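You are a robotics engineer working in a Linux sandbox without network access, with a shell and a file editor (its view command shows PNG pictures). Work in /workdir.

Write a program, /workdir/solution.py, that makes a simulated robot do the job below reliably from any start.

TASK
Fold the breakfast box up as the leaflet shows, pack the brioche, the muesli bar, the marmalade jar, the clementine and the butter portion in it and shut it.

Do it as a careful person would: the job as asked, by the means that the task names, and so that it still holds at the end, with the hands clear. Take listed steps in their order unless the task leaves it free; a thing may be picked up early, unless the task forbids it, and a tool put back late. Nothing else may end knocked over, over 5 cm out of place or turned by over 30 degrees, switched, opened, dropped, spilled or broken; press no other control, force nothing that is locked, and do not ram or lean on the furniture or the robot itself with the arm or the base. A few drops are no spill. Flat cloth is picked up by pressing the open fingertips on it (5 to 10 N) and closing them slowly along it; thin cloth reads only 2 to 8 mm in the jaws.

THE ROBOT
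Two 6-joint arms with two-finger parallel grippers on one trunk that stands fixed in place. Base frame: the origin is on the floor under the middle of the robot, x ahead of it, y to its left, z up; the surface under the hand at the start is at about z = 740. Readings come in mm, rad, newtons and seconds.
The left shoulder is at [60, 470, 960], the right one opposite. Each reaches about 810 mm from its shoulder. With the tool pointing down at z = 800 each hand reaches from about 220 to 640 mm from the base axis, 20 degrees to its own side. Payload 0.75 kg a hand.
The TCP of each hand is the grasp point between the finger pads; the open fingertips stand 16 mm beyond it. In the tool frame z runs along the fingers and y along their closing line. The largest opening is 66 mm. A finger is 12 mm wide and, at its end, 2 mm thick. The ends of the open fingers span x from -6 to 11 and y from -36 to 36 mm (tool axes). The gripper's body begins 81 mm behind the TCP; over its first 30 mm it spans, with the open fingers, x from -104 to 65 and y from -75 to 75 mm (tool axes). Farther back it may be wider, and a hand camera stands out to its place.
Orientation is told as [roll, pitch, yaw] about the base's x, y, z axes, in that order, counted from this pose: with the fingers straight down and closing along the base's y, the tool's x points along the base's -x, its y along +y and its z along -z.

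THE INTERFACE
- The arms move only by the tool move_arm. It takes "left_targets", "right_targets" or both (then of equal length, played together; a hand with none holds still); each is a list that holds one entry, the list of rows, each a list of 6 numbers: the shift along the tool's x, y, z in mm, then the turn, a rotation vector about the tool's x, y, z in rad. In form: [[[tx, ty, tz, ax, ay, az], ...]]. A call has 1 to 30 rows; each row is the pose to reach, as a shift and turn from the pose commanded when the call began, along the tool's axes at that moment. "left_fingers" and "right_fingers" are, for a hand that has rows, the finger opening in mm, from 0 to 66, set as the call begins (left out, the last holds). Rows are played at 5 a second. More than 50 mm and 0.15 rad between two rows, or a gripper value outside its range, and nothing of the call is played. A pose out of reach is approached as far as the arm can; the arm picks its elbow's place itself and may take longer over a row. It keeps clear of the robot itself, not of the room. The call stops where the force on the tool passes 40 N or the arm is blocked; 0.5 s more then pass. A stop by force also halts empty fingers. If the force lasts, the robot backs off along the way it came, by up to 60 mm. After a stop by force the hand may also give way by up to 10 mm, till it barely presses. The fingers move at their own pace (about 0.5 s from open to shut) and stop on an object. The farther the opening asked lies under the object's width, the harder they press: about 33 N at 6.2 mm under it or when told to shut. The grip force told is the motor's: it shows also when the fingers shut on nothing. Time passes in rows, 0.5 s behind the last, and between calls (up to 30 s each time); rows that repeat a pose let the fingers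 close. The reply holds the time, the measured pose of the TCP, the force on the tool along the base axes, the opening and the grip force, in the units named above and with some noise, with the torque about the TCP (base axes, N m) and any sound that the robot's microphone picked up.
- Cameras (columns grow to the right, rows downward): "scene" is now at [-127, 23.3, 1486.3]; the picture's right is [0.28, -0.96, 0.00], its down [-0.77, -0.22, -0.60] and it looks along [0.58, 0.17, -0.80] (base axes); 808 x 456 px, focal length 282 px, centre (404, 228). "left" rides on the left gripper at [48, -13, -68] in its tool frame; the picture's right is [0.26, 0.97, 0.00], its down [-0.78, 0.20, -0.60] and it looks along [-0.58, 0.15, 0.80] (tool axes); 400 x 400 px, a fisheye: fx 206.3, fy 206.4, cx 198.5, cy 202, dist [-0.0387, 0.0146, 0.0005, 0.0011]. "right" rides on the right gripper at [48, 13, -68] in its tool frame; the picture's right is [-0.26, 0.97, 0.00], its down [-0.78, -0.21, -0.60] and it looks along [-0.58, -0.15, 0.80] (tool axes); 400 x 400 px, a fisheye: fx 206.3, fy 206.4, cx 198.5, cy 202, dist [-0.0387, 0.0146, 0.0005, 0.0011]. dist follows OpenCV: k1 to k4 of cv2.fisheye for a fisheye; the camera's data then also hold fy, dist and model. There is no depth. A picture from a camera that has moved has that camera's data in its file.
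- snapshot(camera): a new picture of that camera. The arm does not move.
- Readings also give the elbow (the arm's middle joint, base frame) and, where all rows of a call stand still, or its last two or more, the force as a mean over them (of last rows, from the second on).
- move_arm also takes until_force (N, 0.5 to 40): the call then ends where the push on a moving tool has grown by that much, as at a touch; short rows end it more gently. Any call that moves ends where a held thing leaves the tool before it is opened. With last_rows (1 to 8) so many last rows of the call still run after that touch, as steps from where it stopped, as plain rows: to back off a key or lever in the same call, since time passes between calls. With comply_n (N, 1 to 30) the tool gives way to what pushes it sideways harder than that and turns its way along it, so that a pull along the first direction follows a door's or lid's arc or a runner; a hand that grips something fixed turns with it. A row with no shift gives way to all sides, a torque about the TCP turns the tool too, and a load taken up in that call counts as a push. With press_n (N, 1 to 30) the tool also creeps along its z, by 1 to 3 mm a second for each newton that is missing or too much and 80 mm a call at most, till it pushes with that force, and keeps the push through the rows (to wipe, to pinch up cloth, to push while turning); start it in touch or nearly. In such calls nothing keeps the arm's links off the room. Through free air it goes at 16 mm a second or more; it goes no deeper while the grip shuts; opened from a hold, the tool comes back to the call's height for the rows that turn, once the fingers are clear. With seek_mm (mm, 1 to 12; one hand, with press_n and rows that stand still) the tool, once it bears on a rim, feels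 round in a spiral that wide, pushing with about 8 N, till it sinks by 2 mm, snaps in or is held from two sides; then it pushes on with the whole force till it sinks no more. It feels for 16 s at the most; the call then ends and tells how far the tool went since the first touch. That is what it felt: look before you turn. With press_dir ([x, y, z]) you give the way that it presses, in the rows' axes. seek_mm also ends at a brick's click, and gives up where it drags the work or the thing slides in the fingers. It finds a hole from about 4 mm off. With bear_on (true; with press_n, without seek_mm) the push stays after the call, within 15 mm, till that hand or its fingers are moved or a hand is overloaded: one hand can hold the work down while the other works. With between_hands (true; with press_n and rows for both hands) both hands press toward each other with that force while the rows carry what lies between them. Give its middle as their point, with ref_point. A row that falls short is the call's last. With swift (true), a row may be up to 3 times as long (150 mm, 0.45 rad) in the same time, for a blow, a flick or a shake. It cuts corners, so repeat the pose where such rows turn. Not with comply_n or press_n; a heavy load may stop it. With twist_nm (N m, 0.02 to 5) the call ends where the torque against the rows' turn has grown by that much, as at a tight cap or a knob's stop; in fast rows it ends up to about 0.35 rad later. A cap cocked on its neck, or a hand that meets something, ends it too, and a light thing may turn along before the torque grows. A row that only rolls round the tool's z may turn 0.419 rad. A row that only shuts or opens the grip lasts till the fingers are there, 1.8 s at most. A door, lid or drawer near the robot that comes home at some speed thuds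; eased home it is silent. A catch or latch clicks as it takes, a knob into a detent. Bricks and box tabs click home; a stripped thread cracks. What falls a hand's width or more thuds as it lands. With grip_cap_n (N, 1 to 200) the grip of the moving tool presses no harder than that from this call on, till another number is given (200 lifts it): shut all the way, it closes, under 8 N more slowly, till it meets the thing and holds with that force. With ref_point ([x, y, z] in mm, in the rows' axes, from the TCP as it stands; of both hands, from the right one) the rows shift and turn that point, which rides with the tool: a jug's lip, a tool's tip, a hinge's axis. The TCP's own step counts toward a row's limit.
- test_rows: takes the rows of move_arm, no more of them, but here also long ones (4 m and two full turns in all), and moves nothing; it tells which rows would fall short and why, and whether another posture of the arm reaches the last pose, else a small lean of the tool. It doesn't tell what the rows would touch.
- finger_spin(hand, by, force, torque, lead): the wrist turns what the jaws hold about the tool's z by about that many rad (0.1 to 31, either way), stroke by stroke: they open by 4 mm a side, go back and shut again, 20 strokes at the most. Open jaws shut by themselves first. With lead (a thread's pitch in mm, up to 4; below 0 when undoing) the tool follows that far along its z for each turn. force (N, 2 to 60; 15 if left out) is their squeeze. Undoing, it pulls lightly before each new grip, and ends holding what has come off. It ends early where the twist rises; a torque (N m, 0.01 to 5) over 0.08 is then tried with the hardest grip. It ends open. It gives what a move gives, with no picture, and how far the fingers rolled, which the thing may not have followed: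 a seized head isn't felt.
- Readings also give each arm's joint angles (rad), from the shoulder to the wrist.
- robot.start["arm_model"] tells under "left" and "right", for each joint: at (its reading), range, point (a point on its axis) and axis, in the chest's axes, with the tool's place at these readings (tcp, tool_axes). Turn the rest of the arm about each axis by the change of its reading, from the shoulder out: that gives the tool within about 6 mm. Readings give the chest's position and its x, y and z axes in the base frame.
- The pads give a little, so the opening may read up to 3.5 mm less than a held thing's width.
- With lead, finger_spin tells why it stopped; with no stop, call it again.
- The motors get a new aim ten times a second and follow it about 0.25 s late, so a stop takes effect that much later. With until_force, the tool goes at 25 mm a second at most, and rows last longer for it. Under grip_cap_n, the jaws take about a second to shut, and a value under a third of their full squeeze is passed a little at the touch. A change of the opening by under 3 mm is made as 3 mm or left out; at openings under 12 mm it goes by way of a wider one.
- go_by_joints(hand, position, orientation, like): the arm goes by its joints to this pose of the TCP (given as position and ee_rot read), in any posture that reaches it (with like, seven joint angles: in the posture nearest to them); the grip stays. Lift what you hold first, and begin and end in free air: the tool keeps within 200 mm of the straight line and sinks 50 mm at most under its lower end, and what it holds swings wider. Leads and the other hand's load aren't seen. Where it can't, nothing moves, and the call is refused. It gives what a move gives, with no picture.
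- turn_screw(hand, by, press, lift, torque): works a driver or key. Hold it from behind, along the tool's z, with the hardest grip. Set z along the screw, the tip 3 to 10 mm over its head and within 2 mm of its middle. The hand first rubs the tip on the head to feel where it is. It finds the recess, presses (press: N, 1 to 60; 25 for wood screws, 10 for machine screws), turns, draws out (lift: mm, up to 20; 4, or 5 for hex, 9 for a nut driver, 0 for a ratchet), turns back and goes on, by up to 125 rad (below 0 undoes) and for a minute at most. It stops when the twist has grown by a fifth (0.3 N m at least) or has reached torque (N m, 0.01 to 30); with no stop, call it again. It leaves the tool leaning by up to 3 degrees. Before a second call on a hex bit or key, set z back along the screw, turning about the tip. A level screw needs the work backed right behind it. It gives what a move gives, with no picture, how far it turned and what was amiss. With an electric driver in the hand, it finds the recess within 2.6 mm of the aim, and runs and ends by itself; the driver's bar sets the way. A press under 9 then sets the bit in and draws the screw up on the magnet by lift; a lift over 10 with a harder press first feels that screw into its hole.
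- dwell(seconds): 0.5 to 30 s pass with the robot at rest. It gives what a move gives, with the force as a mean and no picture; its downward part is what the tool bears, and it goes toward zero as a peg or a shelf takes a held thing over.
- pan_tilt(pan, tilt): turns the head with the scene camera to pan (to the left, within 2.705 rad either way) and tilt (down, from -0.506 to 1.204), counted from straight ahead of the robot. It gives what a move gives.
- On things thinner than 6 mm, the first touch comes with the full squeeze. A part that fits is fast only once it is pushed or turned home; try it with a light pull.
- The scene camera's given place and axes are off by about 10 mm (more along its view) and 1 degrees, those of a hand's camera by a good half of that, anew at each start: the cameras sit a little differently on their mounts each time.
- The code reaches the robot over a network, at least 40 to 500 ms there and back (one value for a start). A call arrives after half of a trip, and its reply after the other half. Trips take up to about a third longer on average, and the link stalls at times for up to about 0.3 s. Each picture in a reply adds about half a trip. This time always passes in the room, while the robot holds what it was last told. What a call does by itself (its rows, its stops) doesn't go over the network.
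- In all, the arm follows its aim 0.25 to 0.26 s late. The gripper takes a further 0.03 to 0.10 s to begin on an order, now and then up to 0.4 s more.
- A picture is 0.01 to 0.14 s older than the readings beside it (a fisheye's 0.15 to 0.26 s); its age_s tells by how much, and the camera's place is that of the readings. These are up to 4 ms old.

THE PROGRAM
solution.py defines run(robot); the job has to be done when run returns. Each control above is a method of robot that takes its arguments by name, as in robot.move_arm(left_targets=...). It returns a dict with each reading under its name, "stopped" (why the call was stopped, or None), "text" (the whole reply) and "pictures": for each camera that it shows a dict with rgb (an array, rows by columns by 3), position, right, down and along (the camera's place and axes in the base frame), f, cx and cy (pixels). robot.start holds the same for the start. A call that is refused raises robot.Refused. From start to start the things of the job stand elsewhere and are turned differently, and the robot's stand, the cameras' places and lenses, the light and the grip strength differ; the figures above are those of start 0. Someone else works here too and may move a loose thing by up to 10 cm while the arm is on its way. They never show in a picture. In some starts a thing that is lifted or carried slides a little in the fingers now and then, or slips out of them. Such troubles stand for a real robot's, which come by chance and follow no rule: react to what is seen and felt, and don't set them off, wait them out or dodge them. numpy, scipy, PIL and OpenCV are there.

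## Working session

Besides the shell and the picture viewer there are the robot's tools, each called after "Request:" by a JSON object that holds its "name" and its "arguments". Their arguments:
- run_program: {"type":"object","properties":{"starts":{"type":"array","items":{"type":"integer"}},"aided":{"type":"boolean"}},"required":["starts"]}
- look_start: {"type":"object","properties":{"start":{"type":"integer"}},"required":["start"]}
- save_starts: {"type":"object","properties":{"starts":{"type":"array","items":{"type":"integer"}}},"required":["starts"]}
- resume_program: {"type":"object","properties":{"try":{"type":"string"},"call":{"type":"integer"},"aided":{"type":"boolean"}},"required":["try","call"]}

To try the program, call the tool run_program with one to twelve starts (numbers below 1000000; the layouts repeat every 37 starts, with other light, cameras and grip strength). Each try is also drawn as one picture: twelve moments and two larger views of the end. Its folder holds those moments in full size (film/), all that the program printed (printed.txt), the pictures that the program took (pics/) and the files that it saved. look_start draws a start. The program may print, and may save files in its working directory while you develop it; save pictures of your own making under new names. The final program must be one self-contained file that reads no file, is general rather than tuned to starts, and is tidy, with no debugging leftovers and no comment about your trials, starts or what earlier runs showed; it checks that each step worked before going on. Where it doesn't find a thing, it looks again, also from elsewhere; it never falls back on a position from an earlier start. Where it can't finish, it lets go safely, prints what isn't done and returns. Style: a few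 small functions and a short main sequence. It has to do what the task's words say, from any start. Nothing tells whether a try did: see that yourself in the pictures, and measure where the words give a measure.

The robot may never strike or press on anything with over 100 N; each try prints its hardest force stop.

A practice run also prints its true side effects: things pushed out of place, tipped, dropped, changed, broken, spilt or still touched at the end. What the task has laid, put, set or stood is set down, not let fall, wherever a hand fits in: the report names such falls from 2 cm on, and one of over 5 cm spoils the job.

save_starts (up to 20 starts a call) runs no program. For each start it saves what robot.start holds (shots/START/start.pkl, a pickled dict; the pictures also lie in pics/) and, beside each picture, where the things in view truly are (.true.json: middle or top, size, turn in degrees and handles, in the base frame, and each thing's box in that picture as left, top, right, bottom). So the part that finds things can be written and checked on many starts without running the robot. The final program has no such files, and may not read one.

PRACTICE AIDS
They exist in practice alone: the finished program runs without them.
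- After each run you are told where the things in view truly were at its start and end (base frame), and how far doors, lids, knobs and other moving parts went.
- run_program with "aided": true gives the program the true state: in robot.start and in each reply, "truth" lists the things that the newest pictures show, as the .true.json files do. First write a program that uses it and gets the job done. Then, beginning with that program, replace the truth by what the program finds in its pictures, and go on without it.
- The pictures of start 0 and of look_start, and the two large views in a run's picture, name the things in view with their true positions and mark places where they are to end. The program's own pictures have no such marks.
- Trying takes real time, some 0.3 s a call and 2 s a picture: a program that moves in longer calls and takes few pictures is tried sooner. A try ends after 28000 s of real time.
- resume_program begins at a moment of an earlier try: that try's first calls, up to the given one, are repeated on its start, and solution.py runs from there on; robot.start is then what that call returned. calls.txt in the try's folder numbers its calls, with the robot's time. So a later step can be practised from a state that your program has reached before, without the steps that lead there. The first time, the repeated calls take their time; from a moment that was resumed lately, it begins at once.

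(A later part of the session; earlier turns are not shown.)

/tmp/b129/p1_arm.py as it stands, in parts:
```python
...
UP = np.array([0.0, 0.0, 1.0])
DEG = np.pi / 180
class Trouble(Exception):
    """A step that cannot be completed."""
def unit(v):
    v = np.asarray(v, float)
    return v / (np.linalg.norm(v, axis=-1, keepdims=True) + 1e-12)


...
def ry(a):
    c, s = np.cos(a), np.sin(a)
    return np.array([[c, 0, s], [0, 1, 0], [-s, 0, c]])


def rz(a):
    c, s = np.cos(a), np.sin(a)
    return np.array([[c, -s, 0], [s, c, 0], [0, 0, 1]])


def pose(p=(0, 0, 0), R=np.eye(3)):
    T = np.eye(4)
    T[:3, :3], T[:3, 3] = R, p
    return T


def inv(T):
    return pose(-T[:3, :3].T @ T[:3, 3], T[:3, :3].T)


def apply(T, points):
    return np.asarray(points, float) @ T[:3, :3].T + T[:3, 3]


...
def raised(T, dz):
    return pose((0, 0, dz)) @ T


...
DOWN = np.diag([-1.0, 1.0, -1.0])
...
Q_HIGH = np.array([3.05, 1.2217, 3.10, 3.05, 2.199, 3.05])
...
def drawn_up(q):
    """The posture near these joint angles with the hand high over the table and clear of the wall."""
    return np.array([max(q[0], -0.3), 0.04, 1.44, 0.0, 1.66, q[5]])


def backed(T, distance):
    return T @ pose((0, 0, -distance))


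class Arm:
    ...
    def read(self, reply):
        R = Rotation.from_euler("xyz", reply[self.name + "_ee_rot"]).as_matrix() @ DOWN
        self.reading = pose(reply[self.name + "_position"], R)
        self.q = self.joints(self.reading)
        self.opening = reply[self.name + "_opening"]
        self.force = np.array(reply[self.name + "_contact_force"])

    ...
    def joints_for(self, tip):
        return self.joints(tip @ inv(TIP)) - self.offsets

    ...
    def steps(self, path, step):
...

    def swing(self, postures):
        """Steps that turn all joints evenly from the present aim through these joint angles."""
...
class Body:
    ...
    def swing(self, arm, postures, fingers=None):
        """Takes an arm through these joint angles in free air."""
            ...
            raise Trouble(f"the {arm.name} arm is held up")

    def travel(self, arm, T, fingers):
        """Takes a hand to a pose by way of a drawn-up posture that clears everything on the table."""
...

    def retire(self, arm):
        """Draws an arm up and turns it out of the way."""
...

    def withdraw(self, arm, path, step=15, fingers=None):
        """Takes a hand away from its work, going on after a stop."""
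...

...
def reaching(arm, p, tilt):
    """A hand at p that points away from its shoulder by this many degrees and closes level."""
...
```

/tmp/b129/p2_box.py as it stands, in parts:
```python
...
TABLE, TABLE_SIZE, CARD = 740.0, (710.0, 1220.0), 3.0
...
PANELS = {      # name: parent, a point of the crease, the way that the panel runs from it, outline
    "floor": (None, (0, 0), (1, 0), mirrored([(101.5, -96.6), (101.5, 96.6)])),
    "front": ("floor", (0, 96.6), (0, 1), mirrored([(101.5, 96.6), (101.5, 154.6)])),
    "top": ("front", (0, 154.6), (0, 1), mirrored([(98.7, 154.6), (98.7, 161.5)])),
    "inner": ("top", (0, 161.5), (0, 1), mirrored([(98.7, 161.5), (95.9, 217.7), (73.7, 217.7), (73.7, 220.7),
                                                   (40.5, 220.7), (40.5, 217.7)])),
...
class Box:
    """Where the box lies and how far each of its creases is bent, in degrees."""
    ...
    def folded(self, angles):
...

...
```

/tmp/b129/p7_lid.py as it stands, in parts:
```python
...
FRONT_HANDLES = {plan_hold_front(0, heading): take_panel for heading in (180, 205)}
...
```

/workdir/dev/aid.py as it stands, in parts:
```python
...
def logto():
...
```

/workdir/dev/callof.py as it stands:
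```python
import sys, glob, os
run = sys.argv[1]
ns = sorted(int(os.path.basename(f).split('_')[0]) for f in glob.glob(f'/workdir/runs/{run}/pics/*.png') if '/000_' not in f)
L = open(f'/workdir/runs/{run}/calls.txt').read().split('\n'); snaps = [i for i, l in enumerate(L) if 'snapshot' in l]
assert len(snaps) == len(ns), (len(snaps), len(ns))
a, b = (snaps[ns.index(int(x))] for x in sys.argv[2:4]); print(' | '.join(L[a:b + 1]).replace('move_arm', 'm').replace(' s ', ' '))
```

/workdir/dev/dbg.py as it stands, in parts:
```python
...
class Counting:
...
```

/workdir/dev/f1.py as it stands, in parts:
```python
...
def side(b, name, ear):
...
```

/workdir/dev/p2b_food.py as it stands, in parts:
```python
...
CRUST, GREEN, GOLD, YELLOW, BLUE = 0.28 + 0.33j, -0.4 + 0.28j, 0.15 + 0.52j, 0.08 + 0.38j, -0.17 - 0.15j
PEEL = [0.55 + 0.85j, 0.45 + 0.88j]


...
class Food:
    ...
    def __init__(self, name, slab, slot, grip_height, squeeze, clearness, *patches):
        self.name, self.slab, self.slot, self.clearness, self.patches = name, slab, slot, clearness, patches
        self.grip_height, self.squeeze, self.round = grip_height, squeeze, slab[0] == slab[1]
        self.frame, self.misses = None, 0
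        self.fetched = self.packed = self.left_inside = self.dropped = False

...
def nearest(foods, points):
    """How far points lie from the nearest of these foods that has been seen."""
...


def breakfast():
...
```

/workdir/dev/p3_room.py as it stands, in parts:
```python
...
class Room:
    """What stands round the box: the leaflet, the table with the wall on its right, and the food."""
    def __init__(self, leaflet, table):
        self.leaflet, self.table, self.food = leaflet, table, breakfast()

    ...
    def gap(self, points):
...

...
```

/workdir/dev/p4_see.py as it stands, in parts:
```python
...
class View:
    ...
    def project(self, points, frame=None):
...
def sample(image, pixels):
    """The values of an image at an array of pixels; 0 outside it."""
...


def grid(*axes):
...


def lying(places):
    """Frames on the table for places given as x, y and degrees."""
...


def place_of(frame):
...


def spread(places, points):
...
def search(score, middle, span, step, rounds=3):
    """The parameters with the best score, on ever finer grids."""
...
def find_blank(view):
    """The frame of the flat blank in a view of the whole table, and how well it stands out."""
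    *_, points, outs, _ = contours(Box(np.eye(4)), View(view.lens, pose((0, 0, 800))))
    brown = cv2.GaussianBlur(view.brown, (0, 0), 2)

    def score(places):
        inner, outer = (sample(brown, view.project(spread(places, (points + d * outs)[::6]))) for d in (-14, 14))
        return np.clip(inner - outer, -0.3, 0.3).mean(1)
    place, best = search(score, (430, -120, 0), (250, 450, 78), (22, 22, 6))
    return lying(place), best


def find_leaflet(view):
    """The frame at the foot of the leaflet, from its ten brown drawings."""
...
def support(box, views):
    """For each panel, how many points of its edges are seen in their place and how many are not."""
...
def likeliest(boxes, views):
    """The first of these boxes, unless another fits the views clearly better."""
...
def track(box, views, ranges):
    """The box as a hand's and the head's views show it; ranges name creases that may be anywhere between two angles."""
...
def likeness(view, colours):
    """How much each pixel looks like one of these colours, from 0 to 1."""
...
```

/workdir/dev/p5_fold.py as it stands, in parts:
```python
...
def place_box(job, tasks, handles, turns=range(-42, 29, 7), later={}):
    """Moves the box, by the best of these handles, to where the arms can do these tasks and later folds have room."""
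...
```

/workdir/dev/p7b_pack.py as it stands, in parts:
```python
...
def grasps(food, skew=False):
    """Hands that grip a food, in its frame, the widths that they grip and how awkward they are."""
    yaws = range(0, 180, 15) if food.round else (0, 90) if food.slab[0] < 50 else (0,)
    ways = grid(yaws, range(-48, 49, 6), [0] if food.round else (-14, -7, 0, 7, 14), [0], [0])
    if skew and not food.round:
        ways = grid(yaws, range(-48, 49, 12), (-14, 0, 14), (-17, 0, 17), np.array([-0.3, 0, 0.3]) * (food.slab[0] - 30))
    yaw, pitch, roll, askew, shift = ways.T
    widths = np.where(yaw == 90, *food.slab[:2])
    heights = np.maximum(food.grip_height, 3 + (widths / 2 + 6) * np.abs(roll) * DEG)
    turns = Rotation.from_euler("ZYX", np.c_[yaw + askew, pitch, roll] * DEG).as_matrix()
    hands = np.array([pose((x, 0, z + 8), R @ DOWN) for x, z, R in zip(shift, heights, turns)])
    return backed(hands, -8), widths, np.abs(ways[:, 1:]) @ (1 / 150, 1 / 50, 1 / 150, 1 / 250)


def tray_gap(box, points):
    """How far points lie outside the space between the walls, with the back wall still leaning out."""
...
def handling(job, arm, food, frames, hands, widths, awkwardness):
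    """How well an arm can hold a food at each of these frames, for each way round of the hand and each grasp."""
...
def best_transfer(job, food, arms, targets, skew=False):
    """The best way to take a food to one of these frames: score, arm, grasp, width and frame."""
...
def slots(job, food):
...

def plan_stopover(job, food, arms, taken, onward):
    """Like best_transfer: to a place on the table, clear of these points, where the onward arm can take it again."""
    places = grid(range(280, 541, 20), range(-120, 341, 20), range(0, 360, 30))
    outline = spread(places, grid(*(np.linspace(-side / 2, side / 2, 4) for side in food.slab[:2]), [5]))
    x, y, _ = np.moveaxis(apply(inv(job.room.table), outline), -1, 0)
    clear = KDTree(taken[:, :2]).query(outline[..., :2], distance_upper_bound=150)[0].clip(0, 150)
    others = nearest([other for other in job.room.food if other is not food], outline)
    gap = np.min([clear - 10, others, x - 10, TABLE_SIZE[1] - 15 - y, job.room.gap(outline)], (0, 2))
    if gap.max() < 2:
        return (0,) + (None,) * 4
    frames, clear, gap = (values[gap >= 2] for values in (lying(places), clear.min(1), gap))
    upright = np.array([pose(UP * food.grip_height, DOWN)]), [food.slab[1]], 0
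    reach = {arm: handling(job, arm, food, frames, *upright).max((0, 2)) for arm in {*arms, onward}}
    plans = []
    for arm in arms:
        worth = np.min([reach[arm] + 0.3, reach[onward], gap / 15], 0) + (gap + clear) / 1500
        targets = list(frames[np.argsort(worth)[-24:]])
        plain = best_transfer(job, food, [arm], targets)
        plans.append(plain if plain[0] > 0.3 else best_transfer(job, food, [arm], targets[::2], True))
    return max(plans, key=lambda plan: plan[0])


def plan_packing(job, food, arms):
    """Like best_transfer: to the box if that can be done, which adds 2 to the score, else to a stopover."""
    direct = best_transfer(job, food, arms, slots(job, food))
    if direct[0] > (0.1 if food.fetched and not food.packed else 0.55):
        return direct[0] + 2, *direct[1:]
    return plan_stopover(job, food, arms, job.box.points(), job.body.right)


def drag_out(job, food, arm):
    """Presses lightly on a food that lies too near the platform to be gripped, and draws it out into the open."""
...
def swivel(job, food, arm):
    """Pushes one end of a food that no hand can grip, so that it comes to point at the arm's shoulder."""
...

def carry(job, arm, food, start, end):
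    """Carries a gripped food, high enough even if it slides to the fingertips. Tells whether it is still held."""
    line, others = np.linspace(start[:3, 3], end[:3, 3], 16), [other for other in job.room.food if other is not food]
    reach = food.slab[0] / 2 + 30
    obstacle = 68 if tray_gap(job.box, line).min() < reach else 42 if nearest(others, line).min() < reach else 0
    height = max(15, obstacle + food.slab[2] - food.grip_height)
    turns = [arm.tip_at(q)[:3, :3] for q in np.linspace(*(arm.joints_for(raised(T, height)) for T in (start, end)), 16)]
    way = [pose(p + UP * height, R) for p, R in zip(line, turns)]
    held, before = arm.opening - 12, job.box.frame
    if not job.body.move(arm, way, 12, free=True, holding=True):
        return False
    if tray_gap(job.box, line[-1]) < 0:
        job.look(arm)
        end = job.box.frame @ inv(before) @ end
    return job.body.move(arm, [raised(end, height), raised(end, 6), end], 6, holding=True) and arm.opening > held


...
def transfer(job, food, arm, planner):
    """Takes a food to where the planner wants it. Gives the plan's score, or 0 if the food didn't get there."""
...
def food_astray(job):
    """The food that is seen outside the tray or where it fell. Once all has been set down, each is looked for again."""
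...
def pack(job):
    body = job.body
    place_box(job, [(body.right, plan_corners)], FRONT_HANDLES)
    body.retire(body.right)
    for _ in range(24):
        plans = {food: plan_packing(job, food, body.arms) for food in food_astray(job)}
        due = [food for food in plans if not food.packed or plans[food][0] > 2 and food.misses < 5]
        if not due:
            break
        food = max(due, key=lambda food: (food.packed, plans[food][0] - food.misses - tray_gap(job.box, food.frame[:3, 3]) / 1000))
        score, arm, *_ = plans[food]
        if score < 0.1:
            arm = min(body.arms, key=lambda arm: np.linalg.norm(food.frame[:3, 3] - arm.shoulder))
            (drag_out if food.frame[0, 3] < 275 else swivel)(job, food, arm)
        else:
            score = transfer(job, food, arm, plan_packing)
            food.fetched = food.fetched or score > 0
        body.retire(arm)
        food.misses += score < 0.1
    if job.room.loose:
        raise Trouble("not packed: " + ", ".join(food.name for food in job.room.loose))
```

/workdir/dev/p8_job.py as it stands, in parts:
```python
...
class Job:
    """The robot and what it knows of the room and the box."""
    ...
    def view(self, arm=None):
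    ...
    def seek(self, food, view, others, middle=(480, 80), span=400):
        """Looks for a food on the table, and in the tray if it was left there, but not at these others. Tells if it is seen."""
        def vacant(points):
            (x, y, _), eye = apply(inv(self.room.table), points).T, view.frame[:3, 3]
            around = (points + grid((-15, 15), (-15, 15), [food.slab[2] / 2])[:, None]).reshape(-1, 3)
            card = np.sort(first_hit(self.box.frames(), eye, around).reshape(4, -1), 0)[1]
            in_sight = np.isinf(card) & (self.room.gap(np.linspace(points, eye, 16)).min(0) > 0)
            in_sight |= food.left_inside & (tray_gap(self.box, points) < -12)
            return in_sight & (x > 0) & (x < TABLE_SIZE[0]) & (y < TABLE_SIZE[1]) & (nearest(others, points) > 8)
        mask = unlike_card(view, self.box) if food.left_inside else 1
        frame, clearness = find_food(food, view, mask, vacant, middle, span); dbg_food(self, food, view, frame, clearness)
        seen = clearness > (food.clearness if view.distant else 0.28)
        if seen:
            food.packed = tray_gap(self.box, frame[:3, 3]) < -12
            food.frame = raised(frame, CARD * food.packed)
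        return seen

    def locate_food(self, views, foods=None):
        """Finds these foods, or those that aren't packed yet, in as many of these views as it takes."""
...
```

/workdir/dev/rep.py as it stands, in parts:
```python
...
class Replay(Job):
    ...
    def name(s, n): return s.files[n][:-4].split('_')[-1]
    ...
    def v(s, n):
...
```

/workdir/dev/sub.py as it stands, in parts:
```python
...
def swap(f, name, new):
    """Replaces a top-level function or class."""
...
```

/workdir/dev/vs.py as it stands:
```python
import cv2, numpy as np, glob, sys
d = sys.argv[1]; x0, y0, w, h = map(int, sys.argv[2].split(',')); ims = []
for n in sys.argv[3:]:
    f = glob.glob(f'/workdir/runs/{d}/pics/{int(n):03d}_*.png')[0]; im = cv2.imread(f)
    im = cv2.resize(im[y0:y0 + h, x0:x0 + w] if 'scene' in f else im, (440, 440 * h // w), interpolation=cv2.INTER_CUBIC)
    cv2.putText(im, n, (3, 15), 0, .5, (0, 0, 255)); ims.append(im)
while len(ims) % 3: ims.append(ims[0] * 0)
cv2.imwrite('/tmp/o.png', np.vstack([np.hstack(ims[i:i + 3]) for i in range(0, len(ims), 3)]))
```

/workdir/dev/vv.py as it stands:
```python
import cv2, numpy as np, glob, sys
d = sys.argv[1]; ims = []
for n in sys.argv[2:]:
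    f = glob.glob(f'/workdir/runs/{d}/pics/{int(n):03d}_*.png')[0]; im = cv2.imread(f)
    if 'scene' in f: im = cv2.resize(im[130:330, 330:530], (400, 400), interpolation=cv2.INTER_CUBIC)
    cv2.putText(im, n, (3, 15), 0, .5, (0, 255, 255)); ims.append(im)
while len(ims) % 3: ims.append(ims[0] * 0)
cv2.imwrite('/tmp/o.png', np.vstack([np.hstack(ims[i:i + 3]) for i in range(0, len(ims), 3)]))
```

View /tmp/o.png

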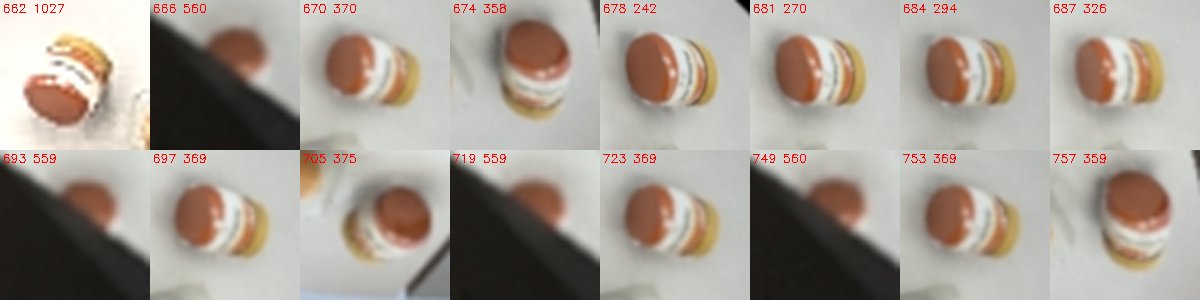

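```bash
cd /workdir; cat dev/e71.py | cut -c1-240 | head -8; cat > /tmp/a.py <<'E'
def colour(view):
    table = sample(view.tone, view.project(grid(range(220, 700, 12), range(-200, 400, 12), [TABLE])))
    r,g,b = np.moveaxis(view.tone - np.median(table[table[:, 2] >= np.sort(table[:, 2])[-50] - 0.2], 0), -1, 0)
    return np.stack([r-g,g-b],-1).astype(np.float32)
def prof(v,F):
    e=apply(inv(F),v.frame[:3,3]); d=unit(e*(1,1,0)); C=colour(v)
    P=[(0,0,0 if e[2]<0 else 40)]+[d*19.5+(0,0,z) for z in range(1,41,3)]
    print(' '.join('%3.0f/%-3.0f'%tuple(100*c) for c in sample(C,v.project(apply(F,np.array(P))))))
j=Replay('149_start3709'); T=pose(UP*20,ry(90*DEG))@pose(-UP*20)
pts=np.array([(19*np.cos(a),19*np.sin(a),35) for a in np.arange(0,6.28,.3)]); bot=np.array([(r*np.cos(a),r*np.sin(a),0) for a in np.arange(0,6.28,.3) for r in (8,17)])
vs=[j.v(n) for n in (670,678,681,705,674)]; G=[likeness(v,[GOLD]) for v in vs]; J=[likeness(v,[.5+.4j]) for v in vs]
def sc(pl): return sum(sample(g,v.project(spread(pl,apply(T,pts)))).mean(1)+sample(q,v.project(spread(pl,apply(T,bot)))).mean(1) for v,g,q in zip(vs,G,J))
pl,b=search(sc,(588,238,0),(12,12,180),(3,3,10)); print(pl,b)
print('cap    ',*['%-7d'%z for z in range(1,41,3)])
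for n in (662,670,678,681,705): prof(j.v(n),lying(pl)@T)
for run,n in (('149_start3710',198),('149_start3710',651),('148_start187',5),('148_start209',5)):
    j=Replay(run); v=j.v(n); jar=j.room.food[3]; j.seek(jar,v,[]); prof(v,jar.frame)
E
python dev/rep.py /tmp/a.py
```

```text
def load(robot, key):
    import base64; logto(); s = pickle.loads(base64.b64decode(ST))[key]; job = Job(Counting(robot))
    for a, c in zip(job.body.arms, s['cal']): a.offsets, a.mount = c
    job.box, job.head, job.gauge, job.room = Box(*s['box']), s['head'], np.eye(4), Room(*s['room'])
    for f in job.room.food: f.frame, f.packed, f.dropped = s['food'][f.name]
    for a in job.body.arms:
        for q0 in (0.3, 0.15, 0.3, 0.15): job.body.swing(a, [drawn_up(np.r_[q0, a.goal[1:]])])
    return job
[585.7 240.3 -58.9] 3.4964879
cap     1       4       7       10      13      16      19      22      25      28      31      34      37      40     
 42/22   43/23   43/24   40/22   31/17   21/12    9/6     2/2     3/3     6/7    15/13   28/24   29/31   23/33   14/23 
 40/20   34/16   31/14   23/8    11/3     4/1     1/0     1/1     5/5    16/14   29/27   26/32   14/25    6/11    2/2  
 42/23   37/20   36/19   30/15   17/6    19/7     5/2    -1/0    -0/2     7/10   23/17   22/27   12/23    3/3    -0/-1 
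 40/21   34/15   32/15   27/12   11/3     5/1     0/-1   -0/0     2/4    13/16   33/27   27/34   14/31    5/10    0/-0 
 52/39   50/34   51/38   53/39   50/34   46/28   34/18   16/9     6/6     6/8    13/12   22/19   24/30   15/27    6/9  
 17/62    2/-0    4/1     5/3     4/6     3/6     3/6     7/11   22/24   42/32   45/33   33/42   21/48   18/53   18/53 
 16/57    2/1     3/3     5/5     4/6     5/8     8/10   13/15   22/21   30/30   35/39   34/47   29/53   23/55   19/54 
 10/46    4/5     6/6     8/9     9/11   10/13   11/14   13/16   18/21   24/27   28/34   31/42   29/47   25/51   20/53 
 14/37    1/3     3/3     5/4     7/7     8/9     7/10    8/12   12/15   21/22   33/32   39/41   37/45   31/50   24/54 
```

```bash
cd /workdir; mkdir -p /tmp/dev141; cp dev/p*.py /tmp/dev141/; nproc; python - <<'E'
import sys; sys.path.insert(0,'dev'); from sub import *
sub('p2b_food.py','''PEEL = [0.55 + 0.85j, 0.45 + 0.88j]
''','''PEEL, JAM = [0.55 + 0.85j, 0.45 + 0.88j], [0.42 + 0.24j, 0.36 + 0.3j]
ON_SIDE = pose(20 * UP, ry(90 * DEG)) @ pose(-20 * UP)          # a jar that has tipped over, its lid toward x
# Rings round the jar: radius, height, which way they face (-1 down, 0 out, 1 up), and their weights for jam and gold.
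JAR_RINGS = np.array([(7, 0, -1, 1, -0.5), (14, 0, -1, 2, -1), (19, 3, 0, 1, -0.5), (19, 11, 0, -1.5, -0.5), (19, 17, 0, -1.5, -0.5),
                      (19, 27, 0, 2, 0), (20, 36, 0, -1, 2), (15, 40, 1, -1, 2), (7, 40, 1, -0.5, 1)])
''')
s=open('dev/p4_see.py').read().rstrip('\n')+'''


def find_tipped_jar(view, mask, vacant, middle, span):
    """Like find_food, for the jar lying on its side."""
    radius, height, facing, *weights = JAR_RINGS.repeat(12, 0).T
    spokes = np.array([rz(30 * k * DEG)[0] for k in range(len(radius))])
    points = apply(ON_SIDE, spokes * radius[:, None] + UP * height[:, None])
    normals = np.where(facing[:, None], UP * facing[:, None], spokes) @ ON_SIDE[:3, :3].T
    images = [likeness(view, colours) * mask for colours in (JAM, [GOLD])]

    def score(places):
        frames, pixels = lying(places), view.project(spread(places, points))
        shown = np.maximum((unit(view.frame[:3, 3] - frames[:, None, :3, 3]) @ frames[:, :3, :3])[:, 0] @ normals.T - 0.2, 0)
        fits = [(sample(image, pixels) * shown) @ w / (shown @ w.clip(0) + 0.1) for image, w in zip(images, weights)]
        return np.maximum(fits, 0).prod(0) ** 0.5 * vacant(frames[:, :3, 3])
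    place, best = search(score, (*middle, 0), (span, span, 180), (10, 10, 45), 4)
    return lying(place) @ ON_SIDE, best
'''
open('dev/p4_see.py','w').write(s)
E
cat > /tmp/a.py <<'E'
import time
_ff=find_food; OUT=[]
def find_food(food,view,mask,vacant,middle,span):
    F,c=_ff(food,view,mask,vacant,middle,span)
    if 'jar' in food.name:
        t=time.time(); G,d=find_tipped_jar(view,mask,vacant,middle,span); OUT.append('up %s %.2f | side %s %.2f  %.1fs'%(F[:2,3].round(),c,place_of(G@inv(ON_SIDE)).round(),d,time.time()-t))
    return F,c
j=Replay('149_start3709'); j.box=Box(lying((370,-142,0)), dict.fromkeys(PANELS, 90)).folded({'back': 30, 'lid': 0,'floor':0})
for n in (650,654,662,689,715,666,670,674,678,681,684,705,753,757):
    v=j.v(n); j.seek(j.room.food[3],v,[],*(() if v.distant else ((560,230),120))); print(n,OUT[-1])
E
python dev/rep.py /tmp/a.py
```

```text
2
650 up [540. 257.] 0.83 | side [541. 149. -95.] 0.31  0.8s
654 up [540. 257.] 0.98 | side [553. 136. 158.] 0.26  0.1s
662 up [404. 239.] 0.27 | side [586. 244. -15.] 0.68  0.9s
689 up [404. 239.] 0.27 | side [586. 244. -15.] 0.68  0.9s
715 up [404. 239.] 0.27 | side [586. 244. -15.] 0.68  0.9s
666 up [515. 147.] 0.15 | side [ 551.  140. -128.] 0.18  0.1s
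670 up [590. 238.] 0.23 | side [584. 243. -23.] 0.78  0.1s
674 up [504. 147.] 0.24 | side [583. 244. -17.] 0.63  0.1s
678 up [589. 237.] 0.26 | side [584. 243. -22.] 0.84  0.1s
681 up [589. 237.] 0.27 | side [583. 243. -20.] 0.85  0.1s
684 up [590. 237.] 0.26 | side [584. 243. -20.] 0.83  0.1s
705 up [489. 141.] 0.24 | side [581. 243. -17.] 0.52  0.1s
753 up [590. 238.] 0.23 | side [584. 243. -22.] 0.77  0.1s
757 up [504. 147.] 0.24 | side [582. 244. -20.] 0.62  0.1s
```

```bash
cd /workdir; python - <<'E'
import sys; sys.path.insert(0,'dev'); from sub import *
sub('p4_see.py','return lying(place) @ ON_SIDE, best','return lying(place), best')
sub('p2b_food.py','self.fetched = self.packed = self.left_inside = self.dropped = False','self.fetched = self.packed = self.left_inside = self.dropped = self.tipped = False')
sub('p8_job.py','''        seen = clearness > (food.clearness if view.distant else 0.28)
        if seen:
            food.packed''','''        on_side, fit = find_tipped_jar(view, mask, vacant, middle, span) if "jar" in food.name else (None, 0)
        tipped = fit > max(clearness, 0.45)
        seen = tipped or clearness > (food.clearness if view.distant else 0.28)
        if seen:
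            food.tipped, frame = tipped, on_side if tipped else frame
            food.packed''')
sub('p7b_pack.py','''    if skew and not food.round:
''','''    if food.tipped:
        ways = grid([0], range(-45, 46, 15), [0], [0], [0])
    elif skew and food.round:
        ways = grid(range(0, 180, 5), range(-54, 55, 9), [0], [0], [0])
    elif skew:
''')
sub('p7b_pack.py','''def plan_stopover(job, food, arms, taken, onward):
    """Like best_transfer: to a place on the table, clear of these points, where the onward arm can take it again."""
''','''def plan_righting(job, food, arms):
    """Like best_transfer: stands a tipped jar up where it lies."""
    return best_transfer(job, food, arms, [food.frame @ pose(R=rz(a * DEG)) @ inv(ON_SIDE) for a in range(0, 360, 15)])


def plan_stopover(job, food, arms, taken, onward):
    """Like best_transfer: to a place on the table, clear of these points, where the onward arm can take it again.
    A tipped jar is stood up instead, or laid where it can be."""
    if food.tipped and (righting := plan_righting(job, food, arms))[0] > 0.3:
        return righting
''')
sub('p7b_pack.py','''    upright = np.array([pose(UP * food.grip_height, DOWN)]), [food.slab[1]], 0
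    reach = {arm: handling(job, arm, food, frames, *upright)''','''    next_grasp = np.array([pose(UP * food.grip_height, ry(45 * DEG * food.tipped) @ DOWN)]), [food.slab[1]], 0
    reach = {arm: handling(job, arm, food, frames, *next_grasp)''')
sub('p7b_pack.py','np.argsort(worth)[-24:]','np.argsort(worth)[-150 if food.tipped else -24:]')
sub('p7b_pack.py','if direct[0] > (0.1 if food.fetched and not food.packed else 0.55):','if direct[0] > (0.1 if food.fetched and not food.packed else 0.55) and not food.tipped:')
sub('p7b_pack.py','''            score = transfer(job, food, arm, plan_packing)
            food.fetched = food.fetched or score > 0''','''            upright, score = not food.tipped, transfer(job, food, arm, plan_packing)
            food.fetched = upright and (food.fetched or score > 0)''')
E
python --version; cat > /tmp/a.py <<'E'
import time, types
rng=np.random.default_rng(0)
for run,bx in (('149_start3709',(370,-142,0)),('149_start3705',(452,-221,-8)),('148_start216',(416,-90,13))):
  j=Replay(run); j.box=Box(lying(bx), dict.fromkeys(PANELS, 90)).folded({'back': 30, 'lid': 0,'floor':0})
  j.body=types.SimpleNamespace(left=j.arms['left'],right=j.arms['right'],arms=tuple(j.arms.values())); jar=j.room.food[3]
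  for k in range(12):
    p=(rng.uniform(270,620),rng.uniform(bx[1]+150,bx[1]+430),rng.uniform(0,360)); jar.frame,jar.tipped,jar.fetched=lying(p),True,False; o=[]; t=time.time()
    for i in range(5):
        sc,arm,hand,w,tg=plan_packing(j,jar,j.body.arms)
        if sc<.1: o.append('STUCK %.2f'%sc); break
        o.append('%s%.2f'%(arm.name[0].upper(),sc))
        if sc>2: break
        if tg[2,2]<.5: jar.frame,jar.tipped=tg@ON_SIDE,False; o[-1]+='up'
        else: jar.frame=tg; jar.fetched=not jar.tipped; o[-1]+=str(place_of(tg).round().astype(int))
    print(np.round(p).astype(int),*o,'%.0fs'%(time.time()-t))
E
python dev/rep.py /tmp/a.py
```

```text
Python 3.13.15
[493  84  15] L1.20[ 360  200 -120] L0.84up L1.20[280  80  90] R3.13 1s
[276 236 329] L0.84up L1.20[280  80  90] R3.13 1s
[482 212 196] L0.84up L1.20[280  80  90] R3.13 1s
[597 236   1] L1.20[ 400  180 -120] L0.84up L1.20[280  80 -90] R3.13 1s
[570  17 263] STUCK -1.28 0s
[331 250 195] L0.84up L1.20[280  80  90] R3.13 1s
[375 126  10] L0.84up R2.96 0s
[313 196 233] L0.84up R2.82 0s
[485 115 359] L1.20[ 400  180 -120] L0.84up L1.20[280  80 -90] R3.13 1s
[613 200 234] STUCK -1.27 0s
[511 117  49] L1.20[280 220 -90] L0.84up L1.20[280  80  90] R3.13 1s
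[523 155 112] L0.84up L1.20[280  80 -90] R3.13 1s
[440 178 336] L1.20[340 180 -90] L0.84up R2.86 0s
[395  89 116] L0.84up R3.06 0s
[478  24 141] L1.08[340 180 -90] L0.84up R2.86 0s
[582  -7 224] R0.84up R2.91 0s
[299 162 283] L0.84up R2.96 0s
[354 174  21] L0.84up R2.83 0s
[388 -29 162] L0.84up R3.13 0s
[549  -6  19] STUCK -1.33 0s
[412 -15  33] R1.20[340  40 -90] R0.84up R3.13 0s
[473  13 242] R0.84up R3.06 0s
[340 193 131] L0.71up R2.82 0s
[307 105 334] L1.20[340 180 -90] L0.84up R2.86 0s
[424 327 180] L0.84up L2.93 0s
[419 234 358] L0.32up L2.93 0s
[602 189 273] L1.08[ 340  220 -120] L0.84up L2.93 0s
[444 208 283] L1.20[ 340  220 -120] L0.84up L2.93 0s
[415 266 256] L0.84up L2.93 0s
[596  92 262] STUCK -1.25 0s
[595 331   5] L1.20[ 340  220 -120] L0.84up L2.93 0s
[572 335 345] L1.20[ 300  220 -120] L1.20[ 340  220 -120] L0.84up L2.93 1s
[322 332 320] L0.84up L2.93 0s
[558 194  84] L0.84up L2.93 0s
[551 319  96] L0.84up L2.93 0s
[459 184 335] L1.20[ 340  220 -120] L0.84up L2.93 0s
```

```bash
cd /workdir; python - <<'E'
import sys; sys.path.insert(0,'dev'); from sub import *
sub('p7b_pack.py','ways = grid([0], range(-45, 46, 15)','ways = grid((0, 90), range(-45, 46, 15)')
sub('p7b_pack.py','''def plan_righting(''','''def over_food(job, food, places):
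    """Tells for each of these places whether the way of a food there leads over another one on the table."""
    return nearest([other for other in job.room.loose if other is not food], np.linspace(food.frame[:3, 3], places, 16)).min(0) < 22


def plan_righting(''')
sub('p7b_pack.py','''    plans = []
    for arm in arms:
        worth = np.min([reach[arm] + 0.3, reach[onward], gap / 15], 0) + (gap + clear) / 1500
''','''    plans, openness = [], (gap + clear) / 1500 - 0.1 * over_food(job, food, frames[:, :3, 3])
    for arm in arms:
        worth = np.min([reach[arm] + 0.3, reach[onward], gap / 15], 0) + openness
''')
sub('p7b_pack.py','''def carry(''','''def nudge_leaflet(job):
    """Slides the leaflet's end back by 4 cm, if that is within reach."""
    body, arm, room = job.body, job.body.right, job.room
    start, end = (reaching(arm, apply(room.leaflet, (x, 170, 70)), 35) for x in (15, 91))
    room.nudged = True
    if np.all(arm.joints_for(end) < Q_HIGH):
        body.travel(arm, raised(start, 40), 0)
        body.withdraw(arm, [start, end, start], 8)
        body.retire(arm)
        room.leaflet = find_leaflet(job.view())


def free_up(job, food):
    """Makes room to grip a food that no hand can take as it lies."""
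    arm = min(job.body.arms, key=lambda arm: np.linalg.norm(food.frame[:3, 3] - arm.shoulder))
    if food.frame[0, 3] < 275:
        drag_out(job, food, arm)
    elif job.room.gap(food.frame[:3, 3]) < 90 and food.misses and not job.room.nudged:
        nudge_leaflet(job)
    else:
        swivel(job, food, arm)
    job.body.retire(arm)


def carry(''')
sub('p3_room.py','self.leaflet, self.table, self.food = leaflet, table, breakfast()','self.leaflet, self.table, self.food, self.nudged = leaflet, table, breakfast(), False')
swap('p7b_pack.py','pack','''
def precedence(job, food, plan):
    """Food that fell into the tray goes first, then what is easy to take and needn't be carried over other food."""
    score, *_, target = plan
    if score > 0.55 and over_food(job, food, target[:3, 3]):
        score = 0.55
    return food.packed, score - food.misses - tray_gap(job.box, food.frame[:3, 3]) / 1000


def pack(job):
    body = job.body
    place_box(job, [(body.right, plan_corners)], FRONT_HANDLES)
    body.retire(body.right)
    for _ in range(24):
        plans = {food: plan_packing(job, food, body.arms) for food in food_astray(job)}
        due = [food for food in plans if not food.packed or plans[food][0] > 2 and food.misses < 5]
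        if not due:
            break
        food = max(due, key=lambda food: precedence(job, food, plans[food]))
        score, arm, *_ = plans[food]
        if score < 0.1:
            free_up(job, food)
        else:
            upright, score = not food.tipped, transfer(job, food, arm, plan_packing)
            food.fetched = upright and (food.fetched or score > 0)
            body.retire(arm)
        food.misses += score < 0.1
    if job.room.loose:
        raise Trouble("not packed: " + ", ".join(food.name for food in job.room.loose))
''')
E
python dev/rep.py /tmp/a.py | grep -c STUCK; python dev/callof.py 149_start3710 193 201
cat > /tmp/b.py <<'E'
import types, base64
def mk(run,bx):
  j=Replay(run); j.box=Box(lying(bx), dict.fromkeys(PANELS, 90)).folded({'back': 30, 'lid': 0,'floor':0})
  j.body=types.SimpleNamespace(left=j.arms['left'],right=j.arms['right'],arms=tuple(j.arms.values())); return j
for run,bx,n,packed in (('149_start3705',(452,-221,-8),660,(3,4)),('149_start3709',(370,-142,0),650,(2,))):
    j=mk(run,bx)
    for k in packed: f=j.room.food[k]; f.frame,f.packed=slots(j,f)[0],True
    for f in j.locate_food([j.v(n)]):
        p=plan_packing(j,f,j.body.arms); print(run,f.name,place_of(f.frame),'%.2f'%p[0],p[1].name,place_of(p[4]),'%.2f'%precedence(j,f,p)[1])
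j=Replay('149_start3710'); v=j.v(201)
best=likeliest([track(Box(lying((x,y,a))).folded({'far':85}),[v],{}) for x in (310,350) for y in (-190,-150) for a in (-4,)],[v]); j.box=best; print(place_of(best.frame),support(best,[v])[0].sum(),support(best,[v])[1].sum())
print([(f.name,place_of(f.frame)) for f in j.locate_food([v])])
S={3710:dict(cal=[(a.offsets,a.mount) for a in j.arms.values()],box=(j.box.frame,dict(j.box.angles)),head=j.head,room=(j.room.leaflet,j.room.table),food={f.name:(f.frame,False,False) for f in j.room.food})}
open('dev/st74.py','w').write('ST = %r\n'%base64.b64encode(pickle.dumps(S)))
E
python dev/rep.py /tmp/b.py
```

```text
0
163 351.9 snapshot | 164 359.6 m | 165 366.6 m | 166 367.6 m | 167 368.7 dwell | 168 368.8 snapshot | 169 374.5 m | 170 374.6 snapshot
149_start3705 muesli bar [460.7 160.4  40.7] 1.20 left [400.   0.  30.] 0.91
149_start3705 butter portion [300.9  62.7  -0.7] 3.13 right [ 509.8 -269.5   82. ] 2.94
149_start3705 clementine [299.9 114.2   0. ] 3.06 right [ 416.4 -165.5   52. ] 0.31
149_start3709 muesli bar [304.3 162.8  -1.5] 1.20 left [280.  60. -90.] 0.98
149_start3709 butter portion [437.6 259.1 -31.1] 1.20 left [340.  40. -90.] 0.89
149_start3709 marmalade jar [539.7 256.7   0. ] 1.20 left [320.  60. 180.] 0.23
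149_start3709 brioche [537.3 156.6 -81.5] 1.20 left [280.  60.  90.] 0.98
[ 312.7 -115.9   -7.9] 184.22311245386518 3.0
[('muesli bar', array([277.8, 298.6,   0. ])), ('butter portion', array([517.6, 256.7, -81.5])), ('clementine', array([413.6, 189.3,   0. ])), ('marmalade jar', array([625.4, -77.9,   0. ])), ('brioche', array([523.8, 139.2,  33.3]))]
```

```bash
cd /workdir; python dev/vs.py 149_start3705 280,190,240,150 606 618 623 637 642 655; cat > dev/e74.py <<'E'
def load(robot, key):
    import base64; logto(); s = pickle.loads(base64.b64decode(ST))[key]; job = Job(Counting(robot))
    for a, c in zip(job.body.arms, s['cal']): a.offsets, a.mount = c
    job.box, job.head, job.gauge, job.room = Box(*s['box']), s['head'], np.eye(4), Room(*s['room'])
    for f in job.room.food: f.frame, f.packed, f.dropped = s['food'][f.name]
    for a in job.body.arms:
        for q0 in (0.3, 0.15, 0.3, 0.15): job.body.swing(a, [drawn_up(np.r_[q0, a.goal[1:]])])
    return job
_ft = find_tipped_jar
def find_tipped_jar(view, *a):
    F, c = _ft(view, *a); print('    side', NCALL[0], 'S' if view.distant else 'H', place_of(F).round(), '%.2f' % c, '| up', UPC[0]); return F, c
UPC = [0]
def dbg_food(job, food, view, frame, c): UPC[0] = '%s %.2f' % (frame[:2, 3].round(), c)
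def fetch(job):
    body, jar = job.body, job.room.food[3]; planner = partial(plan_stopover, taken=job.box.points(), onward=body.left)
    for _ in range(5):
        job.locate_food([job.view()]); score, arm, *_ = planner(job, jar, body.arms); print('plan', score, jar.tipped)
        if score < 0.1: free_up(job, jar); jar.misses += 1; print('leaflet', place_of(job.room.leaflet)); continue
        ok = transfer(job, jar, arm, planner); body.retire(arm); job.locate_food([job.view()]); print('moved', ok, arm.name, jar.tipped)
        if ok and not jar.tipped: return
def trial(job):
    body, jar = job.body, job.room.food[3]; arm = body.left
    fetch(job)
    for place in ((400, 290, -150), (400, 290, 20), (560, 20, 50), (400, 290, 100)):
        def lay(job, food, arms):
            T = lying((*food.frame[:2, 3], np.arctan2(*(arm.shoulder - food.frame[:3, 3])[1::-1]) / DEG + 60))
            hand = T @ backed(pose(22 * UP, ry(45 * DEG) @ DOWN), -8)
            return 1, arm, inv(food.frame) @ T @ inv(ON_SIDE) @ inv(T) @ hand, 40, T @ ON_SIDE @ inv(T) @ food.frame
        print('== lay', transfer(job, jar, arm, lay)); body.retire(arm); job.locate_food([job.view()])
        print('== turn', place, transfer(job, jar, arm, lambda job, food, arms: best_transfer(job, food, arms, [lying(place)]))); body.retire(arm)
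        fetch(job)
def run(robot):
    steps(load(robot, 3710), trial)
E
./mk dev/st74.py dev/e74.py
```

```text
(no output)
```

View /tmp/o.png

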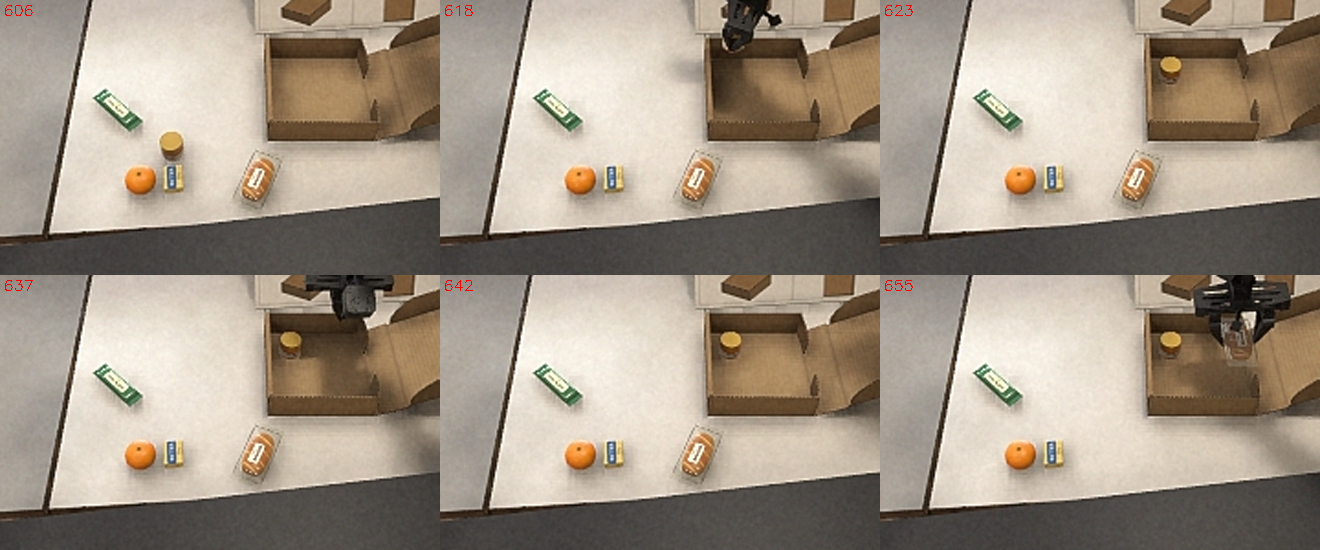

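Request:
{"name": "resume_program", "arguments": {"try": "149_start3710", "call": 170}}

```text
start 3710: the program ran to its end; ended at 691 s after 122 calls; force stops 0; side effects: none; picture: runs/151_start3710/film.png
truly, at the start (base frame, mm): breakfast box middle [264.0, -195.0, 741.0], turned 165.0 degrees; brioche middle [520.0, 138.0, 757.0], turned -144.0 degrees; breakfast box inside top [263.0, -197.0, 743.0], turned 165.0 degrees; muesli bar middle [335.0, 146.0, 749.0], turned 98.0 degrees; marmalade jar middle [547.0, -38.0, 760.0], turned 106.0 degrees; clementine middle [412.0, 190.0, 759.0], turned 159.0 degrees; butter portion middle [246.0, 106.0, 748.0], turned 155.0 degrees; breakfast box inner wall middle [314.0, -12.0, 741.0], turned to -0.0 degrees (shut 90.0, open 0.0); breakfast box front wall middle [297.0, -74.0, 741.0], turned to -0.0 degrees (shut 90.0, open 0.0); breakfast box wall top middle [305.0, -43.0, 741.0], turned to -0.0 degrees (shut 90.0, open 0.0); breakfast box right front ear middle [170.0, -43.0, 741.0], turned to -0.0 degrees (shut 90.0, open 0.0); breakfast box right side middle [137.0, -161.0, 741.0], turned to 0.0 degrees (shut 90.0, open 0.0); breakfast box left front ear middle [422.0, -111.0, 741.0], turned to -0.0 degrees (shut 90.0, open 0.0); breakfast box left side middle [390.0, -230.0, 741.0], turned to 0.0 degrees (shut 90.0, open 0.0); breakfast box back wall middle [230.0, -317.0, 741.0], turned to -0.0 degrees (shut 90.0, open 0.0); breakfast box left back ear middle [357.0, -348.0, 741.0], turned to 0.0 degrees (shut 90.0, open 0.0)
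truly, at the end (base frame, mm): breakfast box middle [311.0, -115.0, 742.0], turned 172.0 degrees; brioche middle [520.0, 138.0, 757.0], turned -144.0 degrees; breakfast box inside top [310.0, -117.0, 743.0], turned 172.0 degrees; muesli bar middle [276.0, 300.0, 749.0], turned 180.0 degrees; marmalade jar middle [624.0, -78.0, 760.0], turned 111.0 degrees; clementine middle [412.0, 190.0, 759.0], turned 159.0 degrees; butter portion middle [514.0, 258.0, 748.0], turned -90.0 degrees; breakfast box left lid wing middle [395.0, -379.0, 742.0], turned to 0.1 degrees (shut 90.0, open 0.0); leaflet middle [648.0, -334.0, 873.0], turned -88.0 degrees; breakfast box left back ear middle [398.0, -251.0, 770.0], turned to -2.9 degrees (shut 90.0, open 0.0); name card middle [326.0, 567.0, 766.0], turned -92.0 degrees; hopper lid middle [442.0, 581.0, 756.0], turned -92.0 degrees; breakfast box lid middle [277.0, -359.0, 741.0], turned to 0.2 degrees (shut 90.0, open 0.0); name card middle [278.0, 568.0, 766.0], turned -92.0 degrees; breakfast box lid flap middle [261.0, -474.0, 742.0], turned to 0.0 degrees (shut 90.0, open 0.0); card holder middle [302.0, 568.0, 748.0], turned -92.0 degrees
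truly, parts that move: breakfast box inner wall turns from 90 (shut) to 0 (open) degrees: -0 at the start, -0 to 0.1 on the way, 0.1 at the end; breakfast box front wall turns from 90 (shut) to 0 (open) degrees: -0 at the start, -0 to 0.5 on the way, 0.5 at the end; breakfast box wall top turns from 90 (shut) to 0 (open) degrees: -0 at the start, -0 to 0.2 on the way, 0.2 at the end; breakfast box right front ear turns from 90 (shut) to 0 (open) degrees: -0 at the start, -0 to 0.6 on the way, 0.6 at the end; breakfast box right side turns from 90 (shut) to 0 (open) degrees: 0 at the start, 0 to 0.6 on the way, 0.6 at the end; breakfast box left front ear turns from 90 (shut) to 0 (open) degrees: -0 at the start, -21.5 to 0.7 on the way, -7.9 at the end; breakfast box left side turns from 90 (shut) to 0 (open) degrees: 0 at the start, -0.4 to 145.6 on the way, 84.5 at the end; breakfast box back wall turns from 90 (shut) to 0 (open) degrees: -0 at the start, -0.8 to -0 on the way, -0.2 at the end
```

```bash
cd /workdir; ls runs/151_start3710 runs/151_start3710/* | head -30 | tr '\n' ' '; f=$(find runs/151_start3710 -name "*.txt" | grep -v calls | xargs ls -S | head -1); head -30 $f | cut -c1-160; python dev/vv.py 149_start3705 627 636 617
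```

```text
runs/151_start3710/calls.txt runs/151_start3710/film.png runs/151_start3710/log.pkl runs/151_start3710/log.txt runs/151_start3710/printed.txt runs/151_start3710/solution.py  runs/151_start3710: calls.txt film film.png log.pkl log.txt pics printed.txt solution.py  runs/151_start3710/film: 00_0s.png 01_52s.png 02_132s.png 03_220s.png 04_345s.png 05_424s.png 06_520s.png 07_544s.png 08_591s.png 09_615s.png 10_667s.png 11_691s.png == trial 8 t=383
    side 9 S [ 630. -105.   68.] 0.32 | up [625. -78.] 0.89
plan -1.473490153956116 False
leaflet [ 528.9 -347.8   10. ]
    side 11 S [ 630. -105.   68.] 0.32 | up [625. -78.] 0.89
plan -1.473490153956116 False
leaflet [ 553.3 -334.4    5.3]
    side 17 S [ 630. -105.   68.] 0.32 | up [625. -78.] 0.89
plan -0.08949694049387481 False
leaflet [ 553.3 -334.4    5.3]
    side 19 S [ 630. -105.   68.] 0.32 | up [625. -78.] 0.89
plan -0.08949694049387481 False
leaflet [ 553.3 -334.4    5.3]
    side 21 S [ 630. -105.   68.] 0.33 | up [625. -78.] 0.89
plan -0.08949694049387481 False
leaflet [ 553.3 -334.4    5.3]
    side 25 H [ 491. -212.  115.] 0.00 | up [ 490. -214.] 0.00
    side 28 H [ 491. -212.  115.] 0.00 | up [ 490. -214.] 0.00
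    side 31 H [ 491. -212.  115.] 0.00 | up [ 490. -214.] 0.00
    side 34 H [ 491. -212.  115.] 0.00 | up [ 490. -214.] 0.00
== lay 0
    side 36 S [ 630. -105.   68.] 0.32 | up [625. -78.] 0.89
== turn (400, 290, -150) 0
    side 38 S [ 630. -105.   68.] 0.32 | up [625. -78.] 0.89
plan -0.08949694049387481 False
leaflet [ 553.3 -334.4    5.3]
    side 40 S [ 630. -105.   68.] 0.32 | up [625. -78.] 0.89
plan -0.08949694049387481 False
leaflet [ 553.3 -334.4    5.3]
    side 42 S [ 630. -105.   68.] 0.32 | up [625. -78.] 0.89
```

View /tmp/o.png

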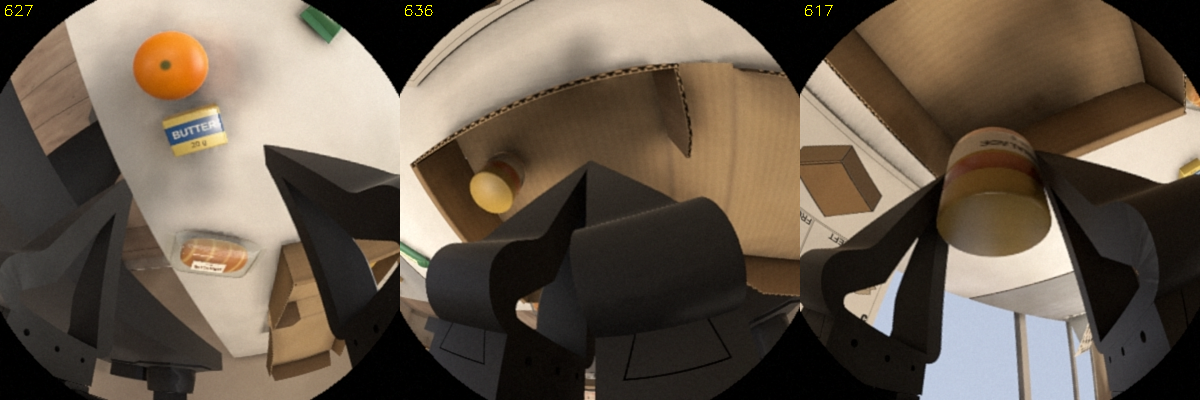

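```bash
cd /workdir; sed -n '91,94p' dev/aid.py | cut -c1-420; grep -n "fp(" dev/p7b_pack.py | cut -c1-200; ls runs/*/log.txt | tail -22 | cut -d/ -f2 | tr '\n' ' '; echo; grep -h -i "grip" $(ls runs/*/log.txt | tail -30) | grep -i -E "butt|mues" | cut -c1-170 | tail -40
```

```text
def fp(job, tag, arm, food):
    t = [t for t in job.body.reply.get('truth') or [] if t['name'] == food.name]; o = ''
    if t: c = apply(job.gauge, t[0]['centre']); o = 'hand%s box%s yaw%.0f tilt%s' % (apply(inv(arm.tip), c).round(), apply(inv(job.box.frame), c).round(), (t[0]['yaw'] - place_of(job.box.frame)[2] + 90) % 180 - 90, t[0]['tilt'])
    rp(job.body, '%s %s g%.1f' % (tag, o, job.body.reply[arm.name + '_finger_force']), arm)
117:    body.withdraw(arm, [over(300, z), over(300, 60)], 8); fp(job, 'dragged', arm, food)
202:    body.grip(arm, 0, food.squeeze, 10); fp(job, 'grip', arm, food)
210:    fp(job, 'set', arm, food)
122_start48 122_start50 122_start51 122_start53 122_start55 122_start61 127_start56 127_start57 127_start58 127_start59 127_start60 127_start64 127_start83 127_start84 127_start86 127_start89 134_start112 135_start112 136_start121 137_start121 138_start121 151_start3710 
```

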